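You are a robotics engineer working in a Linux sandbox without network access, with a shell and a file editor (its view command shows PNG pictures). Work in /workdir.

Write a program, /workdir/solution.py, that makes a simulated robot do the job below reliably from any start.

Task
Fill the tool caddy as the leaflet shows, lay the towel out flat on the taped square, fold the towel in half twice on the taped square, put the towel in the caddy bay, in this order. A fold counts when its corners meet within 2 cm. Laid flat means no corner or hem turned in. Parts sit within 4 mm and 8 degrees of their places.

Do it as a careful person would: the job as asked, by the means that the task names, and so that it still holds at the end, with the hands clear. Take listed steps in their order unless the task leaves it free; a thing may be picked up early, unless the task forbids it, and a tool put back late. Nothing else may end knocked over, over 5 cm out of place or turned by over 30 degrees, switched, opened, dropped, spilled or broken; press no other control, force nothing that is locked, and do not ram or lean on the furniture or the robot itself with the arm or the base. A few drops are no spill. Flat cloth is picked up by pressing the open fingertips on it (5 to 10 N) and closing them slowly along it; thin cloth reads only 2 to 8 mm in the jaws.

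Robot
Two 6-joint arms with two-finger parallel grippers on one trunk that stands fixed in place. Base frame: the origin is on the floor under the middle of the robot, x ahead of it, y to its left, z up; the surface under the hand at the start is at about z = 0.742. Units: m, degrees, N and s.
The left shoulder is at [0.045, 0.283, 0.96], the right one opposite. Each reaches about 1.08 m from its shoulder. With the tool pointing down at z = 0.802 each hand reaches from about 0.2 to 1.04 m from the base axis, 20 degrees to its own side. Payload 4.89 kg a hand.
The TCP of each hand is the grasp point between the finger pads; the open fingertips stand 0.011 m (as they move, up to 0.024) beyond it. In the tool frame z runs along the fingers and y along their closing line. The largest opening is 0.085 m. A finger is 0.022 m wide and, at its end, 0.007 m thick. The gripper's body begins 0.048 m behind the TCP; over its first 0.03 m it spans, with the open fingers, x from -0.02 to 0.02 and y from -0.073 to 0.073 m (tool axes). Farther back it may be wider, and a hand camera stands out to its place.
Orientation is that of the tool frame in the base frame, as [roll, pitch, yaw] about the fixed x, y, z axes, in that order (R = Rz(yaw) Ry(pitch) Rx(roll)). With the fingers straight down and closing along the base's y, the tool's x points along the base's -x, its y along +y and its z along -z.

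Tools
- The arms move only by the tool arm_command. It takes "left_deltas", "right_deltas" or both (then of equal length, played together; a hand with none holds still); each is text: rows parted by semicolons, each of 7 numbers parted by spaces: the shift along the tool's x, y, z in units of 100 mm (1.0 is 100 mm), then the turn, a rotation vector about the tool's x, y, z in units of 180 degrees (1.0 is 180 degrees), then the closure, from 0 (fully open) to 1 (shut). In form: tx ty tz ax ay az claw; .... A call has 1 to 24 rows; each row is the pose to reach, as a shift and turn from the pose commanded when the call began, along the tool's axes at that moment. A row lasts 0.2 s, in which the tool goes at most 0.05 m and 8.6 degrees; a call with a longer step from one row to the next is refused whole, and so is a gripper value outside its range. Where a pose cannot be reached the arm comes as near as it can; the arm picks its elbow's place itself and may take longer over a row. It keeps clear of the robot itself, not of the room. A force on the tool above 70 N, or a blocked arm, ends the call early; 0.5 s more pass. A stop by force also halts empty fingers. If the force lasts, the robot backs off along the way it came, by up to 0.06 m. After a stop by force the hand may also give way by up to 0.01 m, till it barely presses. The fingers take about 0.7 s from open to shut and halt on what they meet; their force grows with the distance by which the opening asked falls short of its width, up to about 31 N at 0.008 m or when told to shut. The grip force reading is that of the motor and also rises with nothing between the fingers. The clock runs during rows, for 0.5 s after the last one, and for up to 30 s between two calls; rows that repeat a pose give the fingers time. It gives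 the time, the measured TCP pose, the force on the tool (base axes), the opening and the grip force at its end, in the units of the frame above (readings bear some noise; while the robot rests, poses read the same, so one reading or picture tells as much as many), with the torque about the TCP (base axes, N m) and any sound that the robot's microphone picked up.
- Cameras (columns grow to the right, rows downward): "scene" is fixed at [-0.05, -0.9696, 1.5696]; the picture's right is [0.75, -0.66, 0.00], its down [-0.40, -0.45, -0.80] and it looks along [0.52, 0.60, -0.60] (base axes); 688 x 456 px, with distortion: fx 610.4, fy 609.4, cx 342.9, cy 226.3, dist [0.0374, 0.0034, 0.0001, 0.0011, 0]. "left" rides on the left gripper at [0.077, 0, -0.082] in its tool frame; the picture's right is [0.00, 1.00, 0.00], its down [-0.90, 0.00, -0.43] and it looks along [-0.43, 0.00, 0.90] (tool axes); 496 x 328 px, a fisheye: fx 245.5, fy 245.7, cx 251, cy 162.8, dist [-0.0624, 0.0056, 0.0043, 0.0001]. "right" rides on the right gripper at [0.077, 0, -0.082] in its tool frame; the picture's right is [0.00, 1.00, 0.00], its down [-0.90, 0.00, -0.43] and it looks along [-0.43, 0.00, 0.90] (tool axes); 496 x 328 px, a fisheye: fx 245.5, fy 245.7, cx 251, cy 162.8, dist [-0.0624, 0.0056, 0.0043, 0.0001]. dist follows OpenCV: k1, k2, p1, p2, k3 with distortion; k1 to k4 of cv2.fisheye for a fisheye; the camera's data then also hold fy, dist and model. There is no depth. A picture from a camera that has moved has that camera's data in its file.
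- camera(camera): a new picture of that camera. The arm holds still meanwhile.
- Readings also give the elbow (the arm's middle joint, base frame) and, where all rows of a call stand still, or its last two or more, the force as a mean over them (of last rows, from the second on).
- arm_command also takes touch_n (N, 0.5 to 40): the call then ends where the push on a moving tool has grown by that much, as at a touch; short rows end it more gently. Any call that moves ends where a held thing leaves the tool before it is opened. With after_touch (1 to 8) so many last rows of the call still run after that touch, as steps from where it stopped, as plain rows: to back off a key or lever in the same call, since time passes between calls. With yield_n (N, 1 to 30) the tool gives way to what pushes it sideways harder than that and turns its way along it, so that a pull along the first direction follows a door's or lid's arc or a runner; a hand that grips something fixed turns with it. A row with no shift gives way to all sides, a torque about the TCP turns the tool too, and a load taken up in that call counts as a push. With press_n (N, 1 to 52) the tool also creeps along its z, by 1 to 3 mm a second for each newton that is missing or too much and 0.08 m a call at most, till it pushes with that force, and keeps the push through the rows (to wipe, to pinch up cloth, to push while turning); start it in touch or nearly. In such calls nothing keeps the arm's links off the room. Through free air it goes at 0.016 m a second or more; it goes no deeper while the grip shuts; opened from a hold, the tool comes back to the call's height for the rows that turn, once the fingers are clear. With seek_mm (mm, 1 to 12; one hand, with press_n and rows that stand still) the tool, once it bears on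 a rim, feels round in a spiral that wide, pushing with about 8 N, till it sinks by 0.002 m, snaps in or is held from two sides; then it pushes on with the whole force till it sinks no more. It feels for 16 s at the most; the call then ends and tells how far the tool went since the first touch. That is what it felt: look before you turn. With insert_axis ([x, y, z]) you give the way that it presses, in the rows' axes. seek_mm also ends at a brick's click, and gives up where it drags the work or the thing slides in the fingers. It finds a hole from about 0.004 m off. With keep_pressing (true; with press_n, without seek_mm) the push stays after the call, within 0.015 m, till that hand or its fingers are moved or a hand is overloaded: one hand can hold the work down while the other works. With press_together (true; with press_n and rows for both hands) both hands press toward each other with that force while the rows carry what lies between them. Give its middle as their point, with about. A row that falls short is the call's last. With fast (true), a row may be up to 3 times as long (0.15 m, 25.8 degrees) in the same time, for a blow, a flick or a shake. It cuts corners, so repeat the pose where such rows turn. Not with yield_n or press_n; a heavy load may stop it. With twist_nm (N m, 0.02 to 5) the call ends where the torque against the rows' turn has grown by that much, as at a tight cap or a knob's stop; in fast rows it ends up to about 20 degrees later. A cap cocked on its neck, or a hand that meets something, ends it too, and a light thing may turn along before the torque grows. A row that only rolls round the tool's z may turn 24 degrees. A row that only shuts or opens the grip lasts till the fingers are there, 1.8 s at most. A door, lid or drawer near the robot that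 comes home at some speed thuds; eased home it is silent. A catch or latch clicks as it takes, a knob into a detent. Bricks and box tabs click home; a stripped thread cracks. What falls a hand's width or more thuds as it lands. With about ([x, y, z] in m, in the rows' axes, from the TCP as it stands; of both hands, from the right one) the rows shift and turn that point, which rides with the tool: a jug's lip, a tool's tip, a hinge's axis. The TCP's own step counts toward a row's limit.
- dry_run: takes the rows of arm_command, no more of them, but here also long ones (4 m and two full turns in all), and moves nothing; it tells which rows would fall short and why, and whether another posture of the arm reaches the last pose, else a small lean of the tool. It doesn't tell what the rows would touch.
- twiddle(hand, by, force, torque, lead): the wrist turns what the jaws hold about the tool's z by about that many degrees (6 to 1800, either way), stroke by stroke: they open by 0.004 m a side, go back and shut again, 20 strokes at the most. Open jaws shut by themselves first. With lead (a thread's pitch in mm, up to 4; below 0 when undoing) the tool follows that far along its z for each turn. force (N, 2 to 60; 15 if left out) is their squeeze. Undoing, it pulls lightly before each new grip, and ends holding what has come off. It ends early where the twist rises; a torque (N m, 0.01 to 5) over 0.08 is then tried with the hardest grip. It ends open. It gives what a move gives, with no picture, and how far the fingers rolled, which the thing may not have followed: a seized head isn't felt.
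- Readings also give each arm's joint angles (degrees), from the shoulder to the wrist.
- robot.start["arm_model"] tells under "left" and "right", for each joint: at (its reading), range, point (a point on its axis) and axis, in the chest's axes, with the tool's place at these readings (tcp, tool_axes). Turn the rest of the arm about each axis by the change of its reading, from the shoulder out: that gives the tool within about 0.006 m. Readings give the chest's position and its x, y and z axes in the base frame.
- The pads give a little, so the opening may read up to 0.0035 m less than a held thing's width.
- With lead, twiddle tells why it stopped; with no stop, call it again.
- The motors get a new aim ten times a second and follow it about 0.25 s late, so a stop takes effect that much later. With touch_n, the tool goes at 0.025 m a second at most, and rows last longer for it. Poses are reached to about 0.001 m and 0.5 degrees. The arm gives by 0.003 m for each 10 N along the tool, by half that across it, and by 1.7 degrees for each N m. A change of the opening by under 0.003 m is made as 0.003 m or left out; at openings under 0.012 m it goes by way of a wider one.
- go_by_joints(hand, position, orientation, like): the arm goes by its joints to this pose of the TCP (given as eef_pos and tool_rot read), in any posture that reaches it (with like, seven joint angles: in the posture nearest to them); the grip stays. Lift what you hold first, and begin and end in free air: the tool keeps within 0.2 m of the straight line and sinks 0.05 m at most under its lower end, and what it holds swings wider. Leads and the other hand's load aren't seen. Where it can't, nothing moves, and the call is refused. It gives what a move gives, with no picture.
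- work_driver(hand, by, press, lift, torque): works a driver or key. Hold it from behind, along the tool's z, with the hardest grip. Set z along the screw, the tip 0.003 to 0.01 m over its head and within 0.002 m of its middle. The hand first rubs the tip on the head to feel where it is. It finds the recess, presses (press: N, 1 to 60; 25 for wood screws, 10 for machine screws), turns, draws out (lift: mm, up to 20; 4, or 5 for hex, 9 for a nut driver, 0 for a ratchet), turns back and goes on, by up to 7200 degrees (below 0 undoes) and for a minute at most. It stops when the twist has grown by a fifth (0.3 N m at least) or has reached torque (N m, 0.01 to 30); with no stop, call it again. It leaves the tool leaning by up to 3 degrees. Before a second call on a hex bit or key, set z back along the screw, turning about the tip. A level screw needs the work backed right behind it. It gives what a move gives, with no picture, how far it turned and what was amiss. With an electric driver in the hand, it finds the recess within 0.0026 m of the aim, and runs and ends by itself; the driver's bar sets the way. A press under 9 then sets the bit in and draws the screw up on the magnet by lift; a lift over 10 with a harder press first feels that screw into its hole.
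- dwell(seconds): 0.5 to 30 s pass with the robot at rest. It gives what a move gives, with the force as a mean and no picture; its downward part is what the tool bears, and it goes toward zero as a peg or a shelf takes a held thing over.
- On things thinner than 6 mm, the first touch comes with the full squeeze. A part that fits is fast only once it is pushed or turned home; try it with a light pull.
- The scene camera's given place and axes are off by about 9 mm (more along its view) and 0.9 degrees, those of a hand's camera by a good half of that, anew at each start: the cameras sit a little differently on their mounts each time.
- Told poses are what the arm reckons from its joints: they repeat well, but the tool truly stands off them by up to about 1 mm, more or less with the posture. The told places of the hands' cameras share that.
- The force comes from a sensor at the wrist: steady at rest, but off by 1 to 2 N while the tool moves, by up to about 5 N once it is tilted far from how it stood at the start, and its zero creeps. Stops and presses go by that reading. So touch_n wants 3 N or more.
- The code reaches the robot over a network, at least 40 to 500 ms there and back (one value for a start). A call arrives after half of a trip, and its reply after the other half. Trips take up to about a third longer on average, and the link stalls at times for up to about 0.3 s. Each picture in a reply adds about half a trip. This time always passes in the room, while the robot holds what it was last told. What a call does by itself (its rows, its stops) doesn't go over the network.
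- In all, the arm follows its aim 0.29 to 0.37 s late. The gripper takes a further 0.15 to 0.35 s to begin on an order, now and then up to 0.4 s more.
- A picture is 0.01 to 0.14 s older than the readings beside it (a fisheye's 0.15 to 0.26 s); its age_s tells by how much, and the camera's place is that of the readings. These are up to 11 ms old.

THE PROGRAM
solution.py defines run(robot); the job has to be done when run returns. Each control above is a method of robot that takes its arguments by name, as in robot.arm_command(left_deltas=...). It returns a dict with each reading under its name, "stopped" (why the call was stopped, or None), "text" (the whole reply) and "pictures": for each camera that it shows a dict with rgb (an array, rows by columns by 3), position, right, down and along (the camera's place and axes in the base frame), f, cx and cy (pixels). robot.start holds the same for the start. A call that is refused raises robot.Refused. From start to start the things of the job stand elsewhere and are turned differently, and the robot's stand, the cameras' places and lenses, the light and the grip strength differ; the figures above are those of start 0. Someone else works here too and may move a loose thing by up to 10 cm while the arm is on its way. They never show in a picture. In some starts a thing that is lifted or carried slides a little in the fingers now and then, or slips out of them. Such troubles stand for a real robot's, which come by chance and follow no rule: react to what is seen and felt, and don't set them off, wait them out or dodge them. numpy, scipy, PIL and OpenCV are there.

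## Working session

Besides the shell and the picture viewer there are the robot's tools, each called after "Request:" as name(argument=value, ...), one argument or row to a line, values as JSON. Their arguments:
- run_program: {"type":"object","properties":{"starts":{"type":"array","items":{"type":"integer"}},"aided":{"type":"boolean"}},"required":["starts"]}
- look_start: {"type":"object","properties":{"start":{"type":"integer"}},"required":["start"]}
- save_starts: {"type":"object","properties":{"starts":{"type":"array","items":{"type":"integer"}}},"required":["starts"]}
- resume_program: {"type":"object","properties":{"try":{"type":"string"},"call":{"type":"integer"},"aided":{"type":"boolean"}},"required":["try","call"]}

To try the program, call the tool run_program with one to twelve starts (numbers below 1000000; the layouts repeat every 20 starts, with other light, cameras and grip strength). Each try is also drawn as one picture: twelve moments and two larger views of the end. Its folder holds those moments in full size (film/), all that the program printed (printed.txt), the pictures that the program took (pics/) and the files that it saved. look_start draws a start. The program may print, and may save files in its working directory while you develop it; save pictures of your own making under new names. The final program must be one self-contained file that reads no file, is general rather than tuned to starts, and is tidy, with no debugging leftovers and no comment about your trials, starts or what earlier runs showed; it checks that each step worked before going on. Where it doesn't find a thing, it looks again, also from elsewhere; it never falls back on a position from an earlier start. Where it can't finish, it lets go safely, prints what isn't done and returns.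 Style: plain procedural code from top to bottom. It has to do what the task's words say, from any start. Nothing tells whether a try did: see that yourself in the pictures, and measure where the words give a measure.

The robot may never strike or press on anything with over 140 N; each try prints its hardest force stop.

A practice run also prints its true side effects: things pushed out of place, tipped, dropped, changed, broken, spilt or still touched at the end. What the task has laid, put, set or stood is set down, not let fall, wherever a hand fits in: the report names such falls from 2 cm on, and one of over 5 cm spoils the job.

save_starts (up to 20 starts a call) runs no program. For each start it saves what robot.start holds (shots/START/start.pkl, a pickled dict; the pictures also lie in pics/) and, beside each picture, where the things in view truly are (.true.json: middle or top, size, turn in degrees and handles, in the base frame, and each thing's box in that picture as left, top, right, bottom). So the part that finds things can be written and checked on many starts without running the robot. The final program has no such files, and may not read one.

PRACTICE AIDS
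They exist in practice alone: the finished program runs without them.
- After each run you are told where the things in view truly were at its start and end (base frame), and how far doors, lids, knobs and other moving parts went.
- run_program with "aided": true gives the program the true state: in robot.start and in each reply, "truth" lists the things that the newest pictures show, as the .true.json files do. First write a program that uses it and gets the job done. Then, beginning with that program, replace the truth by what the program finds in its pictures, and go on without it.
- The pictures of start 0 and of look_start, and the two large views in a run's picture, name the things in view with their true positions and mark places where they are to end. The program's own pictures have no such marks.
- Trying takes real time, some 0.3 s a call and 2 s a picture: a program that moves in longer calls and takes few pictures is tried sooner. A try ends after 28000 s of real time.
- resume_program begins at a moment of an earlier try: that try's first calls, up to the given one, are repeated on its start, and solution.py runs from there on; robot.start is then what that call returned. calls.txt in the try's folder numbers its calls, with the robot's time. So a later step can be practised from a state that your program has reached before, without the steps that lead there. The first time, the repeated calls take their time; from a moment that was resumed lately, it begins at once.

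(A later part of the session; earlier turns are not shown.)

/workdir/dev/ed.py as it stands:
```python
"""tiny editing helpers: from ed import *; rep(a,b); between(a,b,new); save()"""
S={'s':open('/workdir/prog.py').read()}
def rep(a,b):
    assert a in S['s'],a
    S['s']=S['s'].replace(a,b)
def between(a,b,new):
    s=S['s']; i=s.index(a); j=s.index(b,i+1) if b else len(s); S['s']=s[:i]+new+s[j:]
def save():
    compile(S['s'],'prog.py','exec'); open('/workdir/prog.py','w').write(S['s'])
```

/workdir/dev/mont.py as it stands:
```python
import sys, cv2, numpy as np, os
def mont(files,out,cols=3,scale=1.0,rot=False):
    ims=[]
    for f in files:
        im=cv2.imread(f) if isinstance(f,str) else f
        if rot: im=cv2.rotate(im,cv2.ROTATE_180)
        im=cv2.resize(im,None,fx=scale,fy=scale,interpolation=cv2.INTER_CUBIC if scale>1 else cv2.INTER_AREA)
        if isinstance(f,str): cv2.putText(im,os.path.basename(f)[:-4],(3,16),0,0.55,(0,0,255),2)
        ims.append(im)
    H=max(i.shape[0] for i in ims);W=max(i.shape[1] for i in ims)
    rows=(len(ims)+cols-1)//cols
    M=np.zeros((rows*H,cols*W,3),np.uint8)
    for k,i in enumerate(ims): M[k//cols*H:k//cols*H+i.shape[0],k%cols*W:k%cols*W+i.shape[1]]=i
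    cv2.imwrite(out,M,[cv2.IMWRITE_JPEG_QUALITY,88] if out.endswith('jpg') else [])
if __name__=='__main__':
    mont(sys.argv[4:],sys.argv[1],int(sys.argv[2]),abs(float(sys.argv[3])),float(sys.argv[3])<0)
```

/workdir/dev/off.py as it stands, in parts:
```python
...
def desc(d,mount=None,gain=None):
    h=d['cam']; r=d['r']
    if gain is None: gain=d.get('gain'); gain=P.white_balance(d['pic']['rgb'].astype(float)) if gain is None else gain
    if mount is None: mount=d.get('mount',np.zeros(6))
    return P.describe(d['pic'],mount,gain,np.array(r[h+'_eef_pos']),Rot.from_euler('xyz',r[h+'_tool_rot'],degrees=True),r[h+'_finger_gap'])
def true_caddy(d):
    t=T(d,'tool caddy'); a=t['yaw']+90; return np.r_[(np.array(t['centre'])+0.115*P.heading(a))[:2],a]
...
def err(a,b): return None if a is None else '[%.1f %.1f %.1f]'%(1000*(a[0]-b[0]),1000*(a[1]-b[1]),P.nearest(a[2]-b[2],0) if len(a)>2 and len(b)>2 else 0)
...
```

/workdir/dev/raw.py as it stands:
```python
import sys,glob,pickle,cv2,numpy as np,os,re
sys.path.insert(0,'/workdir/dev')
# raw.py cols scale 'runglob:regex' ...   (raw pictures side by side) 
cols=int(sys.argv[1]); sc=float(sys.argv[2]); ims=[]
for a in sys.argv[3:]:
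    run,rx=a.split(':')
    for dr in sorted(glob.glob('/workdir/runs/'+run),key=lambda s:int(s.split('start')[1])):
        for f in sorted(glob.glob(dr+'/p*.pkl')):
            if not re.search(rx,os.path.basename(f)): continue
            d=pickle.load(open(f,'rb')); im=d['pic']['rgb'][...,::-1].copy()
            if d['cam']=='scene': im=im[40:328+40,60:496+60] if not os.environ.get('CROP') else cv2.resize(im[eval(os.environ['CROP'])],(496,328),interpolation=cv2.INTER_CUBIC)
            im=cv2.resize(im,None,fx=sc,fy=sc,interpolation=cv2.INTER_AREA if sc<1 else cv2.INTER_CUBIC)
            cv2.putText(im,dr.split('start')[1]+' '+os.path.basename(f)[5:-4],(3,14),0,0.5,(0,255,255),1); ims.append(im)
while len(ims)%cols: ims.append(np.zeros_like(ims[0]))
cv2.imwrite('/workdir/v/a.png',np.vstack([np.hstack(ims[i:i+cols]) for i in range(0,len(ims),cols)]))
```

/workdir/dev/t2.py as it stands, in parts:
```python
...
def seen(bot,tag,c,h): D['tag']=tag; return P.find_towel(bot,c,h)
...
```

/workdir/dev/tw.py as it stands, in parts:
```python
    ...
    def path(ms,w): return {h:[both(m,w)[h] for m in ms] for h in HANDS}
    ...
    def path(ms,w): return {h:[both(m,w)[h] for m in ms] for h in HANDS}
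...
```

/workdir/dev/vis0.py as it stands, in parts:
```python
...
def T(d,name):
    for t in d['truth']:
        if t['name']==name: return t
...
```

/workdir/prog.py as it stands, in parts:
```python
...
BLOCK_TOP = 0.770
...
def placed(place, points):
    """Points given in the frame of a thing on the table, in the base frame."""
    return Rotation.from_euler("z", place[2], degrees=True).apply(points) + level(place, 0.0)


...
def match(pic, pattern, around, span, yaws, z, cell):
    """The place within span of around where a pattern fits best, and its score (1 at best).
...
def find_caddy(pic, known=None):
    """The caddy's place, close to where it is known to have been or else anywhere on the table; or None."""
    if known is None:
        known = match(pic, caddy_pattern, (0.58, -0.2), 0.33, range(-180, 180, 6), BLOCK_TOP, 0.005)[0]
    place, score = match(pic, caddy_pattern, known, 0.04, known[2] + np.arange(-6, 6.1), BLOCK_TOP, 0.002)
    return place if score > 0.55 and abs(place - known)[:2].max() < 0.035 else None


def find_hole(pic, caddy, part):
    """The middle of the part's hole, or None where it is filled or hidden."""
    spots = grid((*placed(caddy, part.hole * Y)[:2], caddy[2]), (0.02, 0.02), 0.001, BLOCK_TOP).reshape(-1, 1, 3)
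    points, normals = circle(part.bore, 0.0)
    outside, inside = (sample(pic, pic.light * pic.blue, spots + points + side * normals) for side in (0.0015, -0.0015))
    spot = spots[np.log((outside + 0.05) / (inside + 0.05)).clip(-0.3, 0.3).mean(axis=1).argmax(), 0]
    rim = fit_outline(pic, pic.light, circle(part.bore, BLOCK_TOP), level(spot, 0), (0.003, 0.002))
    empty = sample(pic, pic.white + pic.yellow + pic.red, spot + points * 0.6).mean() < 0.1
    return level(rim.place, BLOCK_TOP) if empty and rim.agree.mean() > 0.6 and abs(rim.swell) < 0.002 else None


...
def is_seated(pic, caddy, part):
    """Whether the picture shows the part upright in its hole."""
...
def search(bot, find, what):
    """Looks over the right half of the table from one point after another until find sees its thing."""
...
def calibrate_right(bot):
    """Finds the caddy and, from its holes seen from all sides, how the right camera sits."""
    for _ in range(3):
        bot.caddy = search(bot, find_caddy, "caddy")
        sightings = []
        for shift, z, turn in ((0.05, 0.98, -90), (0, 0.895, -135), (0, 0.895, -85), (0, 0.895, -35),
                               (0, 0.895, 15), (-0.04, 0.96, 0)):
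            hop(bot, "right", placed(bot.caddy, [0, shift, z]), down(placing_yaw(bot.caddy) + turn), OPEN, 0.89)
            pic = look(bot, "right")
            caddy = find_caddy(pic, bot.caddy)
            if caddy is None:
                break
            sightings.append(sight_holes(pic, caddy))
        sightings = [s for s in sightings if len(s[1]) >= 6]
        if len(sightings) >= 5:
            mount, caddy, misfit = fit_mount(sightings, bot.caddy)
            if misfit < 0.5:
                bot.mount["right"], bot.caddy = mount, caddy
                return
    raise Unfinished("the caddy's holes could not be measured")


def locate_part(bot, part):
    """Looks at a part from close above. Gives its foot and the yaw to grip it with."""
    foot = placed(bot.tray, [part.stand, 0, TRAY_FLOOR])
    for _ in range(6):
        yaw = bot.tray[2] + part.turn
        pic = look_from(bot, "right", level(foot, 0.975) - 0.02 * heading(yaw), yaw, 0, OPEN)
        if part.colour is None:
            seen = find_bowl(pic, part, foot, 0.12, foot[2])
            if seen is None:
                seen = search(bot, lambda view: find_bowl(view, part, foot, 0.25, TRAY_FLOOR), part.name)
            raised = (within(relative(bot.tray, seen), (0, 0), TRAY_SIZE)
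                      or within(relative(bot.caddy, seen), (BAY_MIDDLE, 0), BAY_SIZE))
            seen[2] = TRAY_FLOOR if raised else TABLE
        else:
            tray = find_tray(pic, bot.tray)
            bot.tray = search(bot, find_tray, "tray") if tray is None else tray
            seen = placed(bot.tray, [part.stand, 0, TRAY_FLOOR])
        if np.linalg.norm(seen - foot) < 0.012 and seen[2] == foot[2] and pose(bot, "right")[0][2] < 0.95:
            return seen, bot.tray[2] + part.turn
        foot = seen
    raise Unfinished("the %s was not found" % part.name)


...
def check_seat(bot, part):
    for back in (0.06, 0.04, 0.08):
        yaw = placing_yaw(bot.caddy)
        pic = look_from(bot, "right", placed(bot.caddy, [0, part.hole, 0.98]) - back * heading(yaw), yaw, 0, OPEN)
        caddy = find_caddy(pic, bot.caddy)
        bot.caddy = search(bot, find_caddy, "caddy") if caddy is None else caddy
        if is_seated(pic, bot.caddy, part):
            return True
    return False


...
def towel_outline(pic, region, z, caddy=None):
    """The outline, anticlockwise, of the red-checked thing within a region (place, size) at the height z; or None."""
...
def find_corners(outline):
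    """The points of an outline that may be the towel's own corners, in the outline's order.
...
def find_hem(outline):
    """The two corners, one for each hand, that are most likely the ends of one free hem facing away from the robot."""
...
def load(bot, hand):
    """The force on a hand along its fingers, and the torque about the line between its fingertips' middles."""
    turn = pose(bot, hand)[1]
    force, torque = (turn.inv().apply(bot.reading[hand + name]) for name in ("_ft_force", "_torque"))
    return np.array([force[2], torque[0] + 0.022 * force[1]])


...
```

View /workdir/v/a.png

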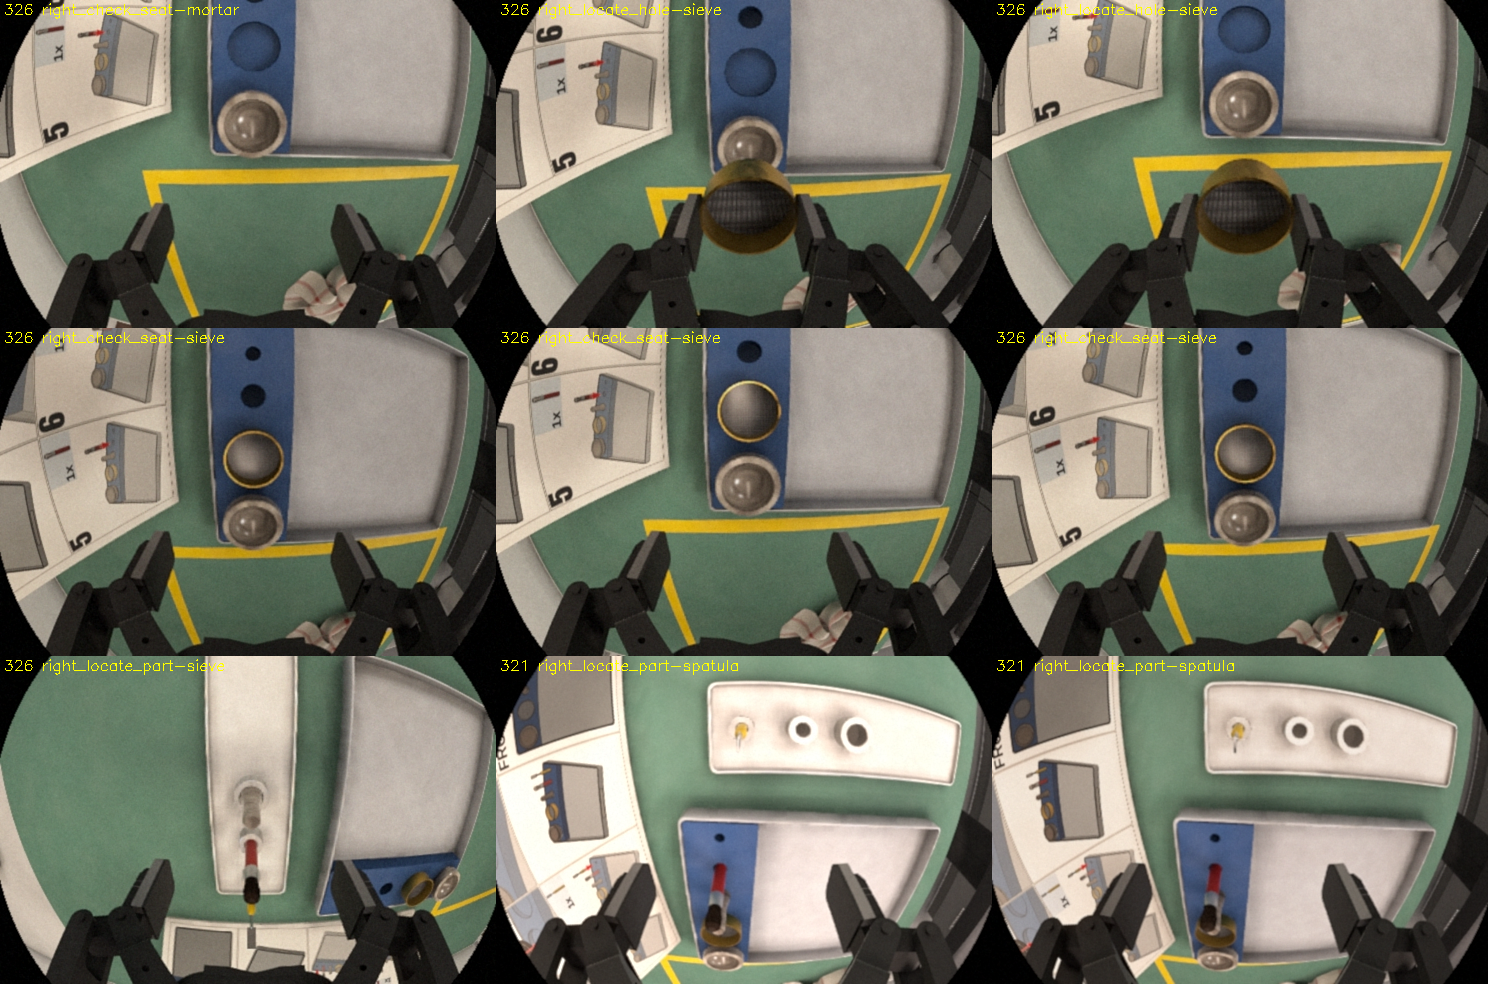

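```bash
cd /workdir/dev; cat > o13.py <<'EOF'
from off import *
from multiprocessing import Pool
def one(f):
    d=pickle.load(open(f,'rb')); p=desc(d)
    if T(d,'tool caddy') is None: return None
    c=true_caddy(d)
    if 'search' in f:
        g=P.find_caddy(p); return ('s',f.split('/')[-2][4:]+f.split('/')[-1][:4],err(g,c))
    sc=lambda o: P.match(p,P.caddy_pattern,np.r_[P.placed(c,[*o,0])[:2],c[2]],0.008,[c[2]],P.BLOCK_TOP,0.002)[1]
    return ('c',[sc(o) for o in ((0,0),(0.025,0),(-0.025,0),(0,0.036),(0,-0.036),(0,0.068),(0,-0.068))])
fs=[f for f in sorted(glob.glob('/workdir/runs/045_start*/p*')) if any(t in f for t in ('locate_hole','check_seat','search'))]
with Pool(8) as pool: R=[r for r in pool.map(one,fs) if r]
print([r[2] for r in R if r[0]=='s'])
A=np.array([r[1] for r in R if r[0]=='c']); print(len(A)); print(np.percentile(A,[0,5,50,95,100],axis=0).round(2))
EOF
python3 o13.py
```

```text
['[-2.8 -1.0 1.0]', '[-0.8 1.0 1.0]', '[-6.8 -4.0 0.0]', '[-3.8 -1.0 0.0]', '[5.6 3.7 0.0]', '[4.6 -1.3 0.0]', '[-7.0 -4.1 0.0]', '[0.0 -0.1 0.0]', '[-11.7 -2.0 0.0]', '[-1.7 1.0 0.0]', '[-1.9 -1.0 1.0]', '[0.1 -1.0 0.0]', '[0.1 1.0 1.0]', '[0.1 -1.0 1.0]', '[0.1 -1.0 1.0]', '[0.1 -1.0 1.0]', '[0.1 -1.0 1.0]', '[0.1 -1.0 0.0]', '[-7.3 7.0 0.0]', '[-4.3 -0.0 0.0]', '[1.3 2.0 0.0]', '[-5.7 1.0 0.0]', '[1.3 -2.0 0.0]', '[-0.7 0.0 0.0]', '[8.0 -0.0 0.0]', '[3.0 -0.0 0.0]', '[-8.7 -0.0 0.0]', '[-5.7 -2.0 0.0]', '[-7.0 -4.0 1.0]', '[-2.0 -4.0 1.0]']
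116
[[0.63 0.28 0.25 0.46 0.34 0.31 0.21]
 [0.68 0.3  0.28 0.49 0.4  0.38 0.27]
 [0.78 0.35 0.33 0.64 0.6  0.47 0.48]
 [0.86 0.42 0.4  0.73 0.72 0.58 0.63]
 [0.88 0.46 0.42 0.75 0.74 0.61 0.65]]
```

```bash
cd /workdir; cat > /tmp/e.py <<'EOF'
import sys; sys.path.insert(0,'/workdir/dev')
from ed import *
rep('''def find_hole(pic, caddy, part):''','''def shows_caddy(pic, caddy):
    return match(pic, caddy_pattern, caddy, 0.008, [caddy[2]], BLOCK_TOP, 0.002)[1] > 0.55


def find_hole(pic, caddy, part):''')
rep('''        caddy = find_caddy(pic, bot.caddy)
        bot.caddy = search(bot, find_caddy, "caddy") if caddy is None else caddy
        hole = None if caddy is None else find_hole(pic, caddy, part)
        if hole is not None:
            return hole
''','''        hole = find_hole(pic, bot.caddy, part) if shows_caddy(pic, bot.caddy) else None
        if hole is not None:
            bot.caddy[:2] += (hole - placed(bot.caddy, part.hole * Y))[:2]
            return hole
        bot.caddy = search(bot, find_caddy, "caddy")
''')
rep('''        caddy = find_caddy(pic, bot.caddy)
        bot.caddy = search(bot, find_caddy, "caddy") if caddy is None else caddy
        if is_seated(pic, bot.caddy, part):
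            return True
''','''        if is_seated(pic, bot.caddy, part):
            return True
        bot.caddy = search(bot, find_caddy, "caddy")
''')
rep("np.linalg.norm(seen - foot) < 0.012 and seen[2] == foot[2] and","np.linalg.norm(seen - foot) < 0.012 and abs(seen - foot)[2] < 0.001 and")
save()
EOF
python3 /tmp/e.py; ls runs/045_start327 | grep left; cat dev/show2.py; python3 dev/show2.py 0.3 5 380 '045_start327:find_towel:0' '045_start327:find_towel:1' '045_start327:find_towel:2' '045_start327:find_towel:3' '045_start327:find_towel:4' '045_start327:find_towel:5' '045_start327:find_towel:6' '045_start327:find_towel:7' '045_start322:find_towel:0' '045_start322:find_towel:-1' 2>&1 | tail -3
```

```text
p026_left_calibrate_left.pkl
p027_left_calibrate_left.pkl
p028_left_calibrate_left.pkl
p029_left_calibrate_left.pkl
p030_left_calibrate_left.pkl
p031_left_find_towel.pkl
p032_left_still_there.pkl
p034_left_find_towel.pkl
p035_left_still_there.pkl
p037_left_find_towel.pkl
p038_left_find_towel.pkl
p039_left_still_there.pkl
p041_left_find_towel.pkl
p042_left_still_there.pkl
p044_left_find_towel.pkl
p045_left_find_towel.pkl
import sys; sys.path.insert(0,'/workdir/dev')
from off import *
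import re
# show2.py half cols px runglob:tag[:index] ...
half=float(sys.argv[1]); cols=int(sys.argv[2]); px=int(sys.argv[3]); ims=[]
for a in sys.argv[4:]:
    run,tag,*ix=a.split(':')
    for dr in sorted(glob.glob('/workdir/runs/'+run),key=lambda s:int(s.split('start')[1])):
        ds=load(dr.split('/')[-1],tag)
        if ix and ds: ds=[ds[int(ix[0])]]
        for d in ds:
            p=desc(d); t=T(d,'towel') if d['truth'] else None
            c=t['centre'] if t else p.position
            g=P.grid((c[0],c[1],180),(2*half,2*half),2*half/px,P.TABLE+0.003)
            im=(np.stack([P.sample(p,p.rgb[...,k],g) for k in (2,1,0)],-1)*210).clip(0,255).astype(np.uint8).copy()
            for i,q in enumerate(np.array(t['own_corners']) if t else []):
                q=p.position+(q-p.position)*(P.TABLE+0.003-p.position[2])/(q[2]-p.position[2])
                uv=(int((half-(q[1]-c[1]))*px/2/half),int((half-(q[0]-c[0]))*px/2/half)); cv2.circle(im,uv,2,(255,0,0),-1); cv2.putText(im,str(i),(uv[0]+3,uv[1]+12),0,0.4,(255,0,0),1)
            cv2.putText(im,dr.split('start')[1]+' '+tag,(3,12),0,0.45,(0,0,0),1); ims.append(im)
import os
if os.path.exists('/workdir/v/a.png'): os.remove('/workdir/v/a.png')
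mont(ims,'/workdir/v/a.png',cols,1)
    if ix and ds: ds=[ds[int(ix[0])]]
                      ~~^^^^^^^^^^^^
IndexError: list index out of range
```

```bash
cd /workdir; python3 dev/show2.py 0.28 4 380 '045_start327:find_towel' '045_start322:find_towel:-1'; cd dev; cat > o14.py <<'EOF'
from off import *
import sys
for f in sorted(glob.glob('/workdir/runs/%s/p*left_find_towel*'%sys.argv[1])):
    d=pickle.load(open(f,'rb')); p=desc(d); t=T(d,'towel'); K=np.array(t['own_corners'])
    o=P.towel_outline(p,((*t['centre'][:2],0),(0.7,0.7)),P.TABLE+0.002,true_caddy(d) if T(d,'tool caddy') else None)
    h=P.find_hem(o); name=lambda c:'%d@%d'%(np.linalg.norm(K-c.tip,axis=1).argmin(),1000*np.linalg.norm(K-c.tip,axis=1).min())
    print(f.split('/')[-1][:4],'area %.3f'%cv2.contourArea(o[:,:2].astype(np.float32)),'hem R',name(h.ends['right']),'L',name(h.ends['left']),'len %.3f score %.2f'%(h.length,h.score),'|',' '.join('%s:%.2f'%(name(c),c.score) for c in P.find_corners(o)))
EOF
python3 o14.py 045_start327
```

```text
p031 area 0.035 hem R 3@4 L 2@1 len 0.292 score 1.81 | 3@4:0.51 2@1:0.86 1@12:0.43 0@57:0.58
p034 area 0.081 hem R 3@16 L 2@4 len 0.312 score 0.17 | 0@56:0.29 0@28:-0.14 3@16:-0.44 2@4:0.46 1@1:0.68
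p037 area 0.088 hem R 3@103 L 2@9 len 0.307 score 0.42 | 0@15:0.23 0@37:-4.10 3@168:-0.77 3@83:-0.74 3@103:-0.16 2@9:0.35 1@1:0.69
p038 area 0.085 hem R 3@104 L 2@25 len 0.275 score 0.92 | 0@20:0.45 3@84:-0.59 3@104:-0.27 2@25:0.81 2@40:-0.21 1@1:0.71
p041 area 0.087 hem R 0@1 L 3@101 len 0.244 score 0.85 | 0@1:0.75 3@101:-0.17 2@3:0.01 1@2:0.68
p044 area 0.168 hem R 3@122 L 3@323 len 0.219 score 1.61 | 2@140:0.63 1@1:0.74 0@3:0.63 3@55:-0.14 3@51:-0.02 2@69:-0.26 3@122:0.80 3@216:0.17 3@323:0.86 2@278:0.67
p045 area 0.187 hem R 3@311 L 3@198 len 0.284 score 1.27 | 1@289:0.94 1@246:0.93 1@2:0.69 0@96:0.62 0@71:0.71 3@57:-0.10 3@52:-0.02 3@283:0.96 3@311:0.62 3@198:0.63 2@307:0.07 2@278:0.93 2@224:0.32 1@229:-0.42
```

View /workdir/v/a.png

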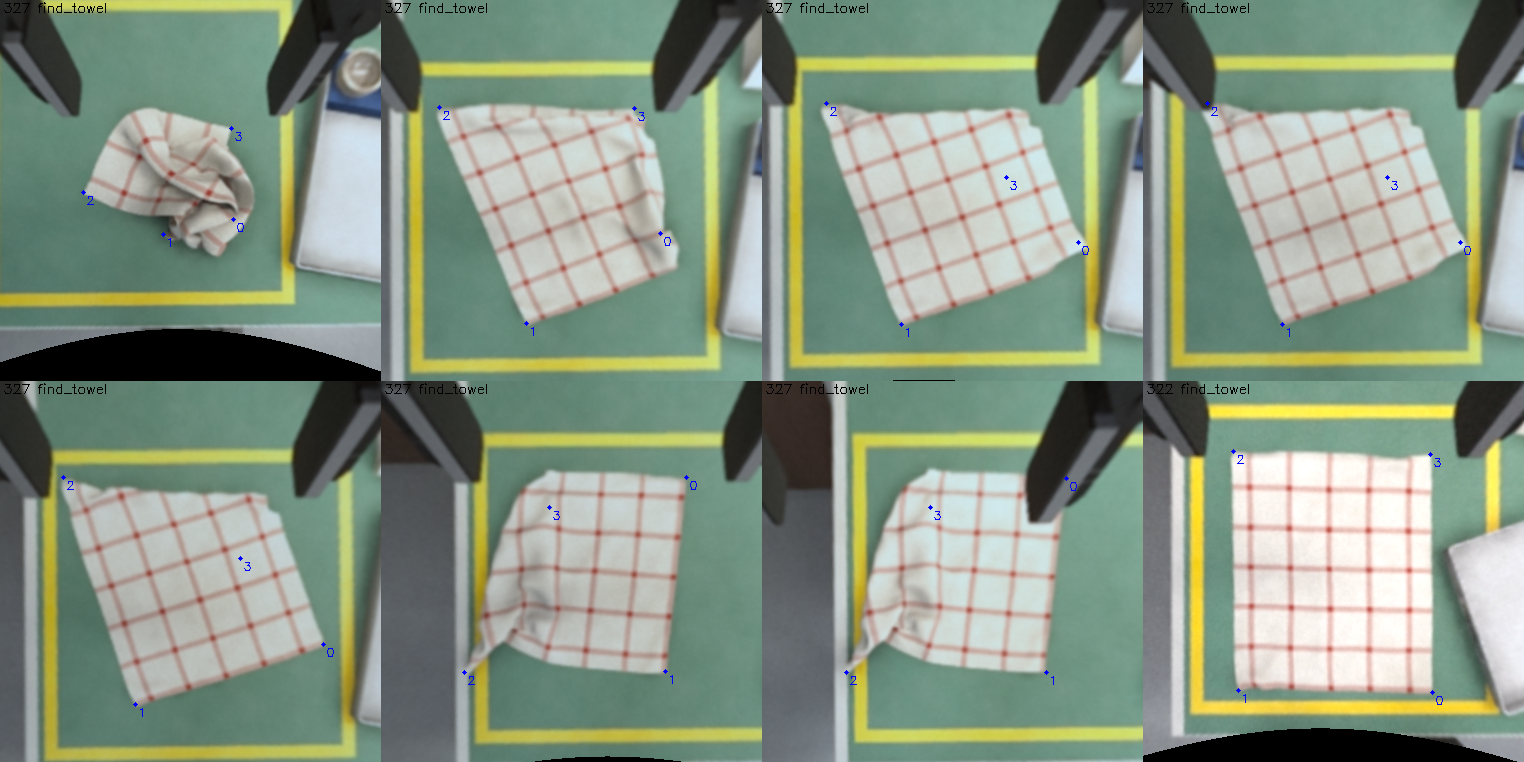

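```bash
cd /workdir/dev; cat > o15.py <<'EOF'
from off import *
import sys
for dr in sorted(glob.glob('/workdir/runs/04[345]_start*')):
    out=[]
    for f in sorted(glob.glob(dr+'/p*_sight_corner*'))[:2]:
        d=pickle.load(open(f,'rb')); p=desc(d); t=T(d,'towel')
        if t is None: continue
        K=np.array(t['own_corners']); k=K[1 if d['cam']=='left' else 0]
        o=P.towel_outline(p,((*k[:2],0),(0.5,0.5)),P.TABLE+0.002)
        cs=[c for c in P.find_corners(o) if np.linalg.norm(c.tip-k)<0.04]
        out.append('%s z%d '%(d['cam'][0],1000*(k[2]-P.TABLE))+','.join('b%.0f d%.0f s%.1f'%(1000*c.blunt,1000*np.linalg.norm(c.tip-k),c.score) for c in cs))
    if out: print(dr.split('/')[-1].replace('_start',' '),'%d'%(1000*np.linalg.norm(K[1]-K[0])),' | '.join(out))
EOF
python3 o15.py; cd ..; python3 dev/raw.py 3 1 '045_start322:left_sight_corner' '045_start338:left_prepat|left_bay|left_twice'
```

```text
043 281 291 l z1 b2 d1 s0.8 | r z1 b4 d3 s0.7
043 282 275 l z1 b1 d31 s0.1,b2 d16 s0.1 | r z1 b3 d2 s0.8
043 283 290 l z1 b1 d3 s0.7 | r z1 b3 d2 s0.8
043 284 291 l z1 b2 d2 s0.7 | r z1 b2 d2 s0.7
043 285 290 l z1 b2 d2 s0.7 | r z1 b4 d1 s0.8
043 288 291 l z1 b2 d1 s0.8 | r z1 b3 d3 s0.8
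043 289 291 l z1 b2 d2 s0.7 | r z1 b4 d1 s0.8
043 290 287 l z1 b1 d4 s0.7 | r z1 b2 d2 s0.8
043 291 292 l z1 b1 d2 s0.7 | r z1 b3 d2 s0.8
043 293 290 l z1 b1 d2 s0.6 | r z1 b2 d2 s0.8
043 297 292 l z1 b3 d2 s0.7 | r z1 b2 d3 s0.8
043 298 289 l z1 b1 d1 s0.7 | r z1 b2 d4 s0.8
044 301 292 l z1 b2 d4 s0.8 | r z1 b3 d3 s0.8
044 303 290 l z1 b2 d2 s0.8 | r z1 b2 d3 s0.8
044 304 290 l z1 b3 d2 s0.8 | r z1 b2 d1 s0.7
044 305 293 l z1 b3 d2 s0.8 | r z1 b2 d2 s0.8
044 308 293 l z1 b1 d2 s0.7 | r z1 b3 d1 s0.8
044 309 292 l z1 b1 d3 s0.6 | r z1 b3 d2 s0.8
044 310 288 l z1 b2 d2 s0.6 | r z1 b2 d2 s0.8
044 311 292 l z1 b1 d4 s0.7 | r z1 b3 d2 s0.8
044 312 288 l z1 b1 d2 s0.6 | r z1 b3 d3 s0.8
044 314 294 l z9 b2 d10 s0.6 | r z2 b3 d1 s0.8
044 316 291 l z1 b2 d2 s0.7 | r z1 b3 d2 s0.8
044 319 289 l z1 b1 d2 s0.7 | r z1 b2 d2 s0.8
045 320 292 l z1 b1 d6 s0.5 | r z1 b2 d2 s0.8
045 322 274 l z1 b0 d29 s0.0,b1 d18 s0.1 | r z1 b4 d2 s0.8
045 323 291 l z1 b2 d1 s0.8 | r z1 b2 d2 s0.8
045 325 290 l z1 b2 d2 s0.8 | r z1 b2 d1 s0.8
045 330 288 l z1 b1 d2 s0.6 | r z1 b3 d1 s0.8
045 332 289 l z1 b1 d2 s0.6 | r z1 b2 d2 s0.8
045 335 291 l z1 b2 d2 s0.7 | r z1 b4 d2 s0.8
045 337 292 l z1 b2 d2 s0.7 | r z1 b3 d2 s0.8
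045 338 289 l z1 b1 d3 s0.7 | r z1 b2 d3 s0.8
```

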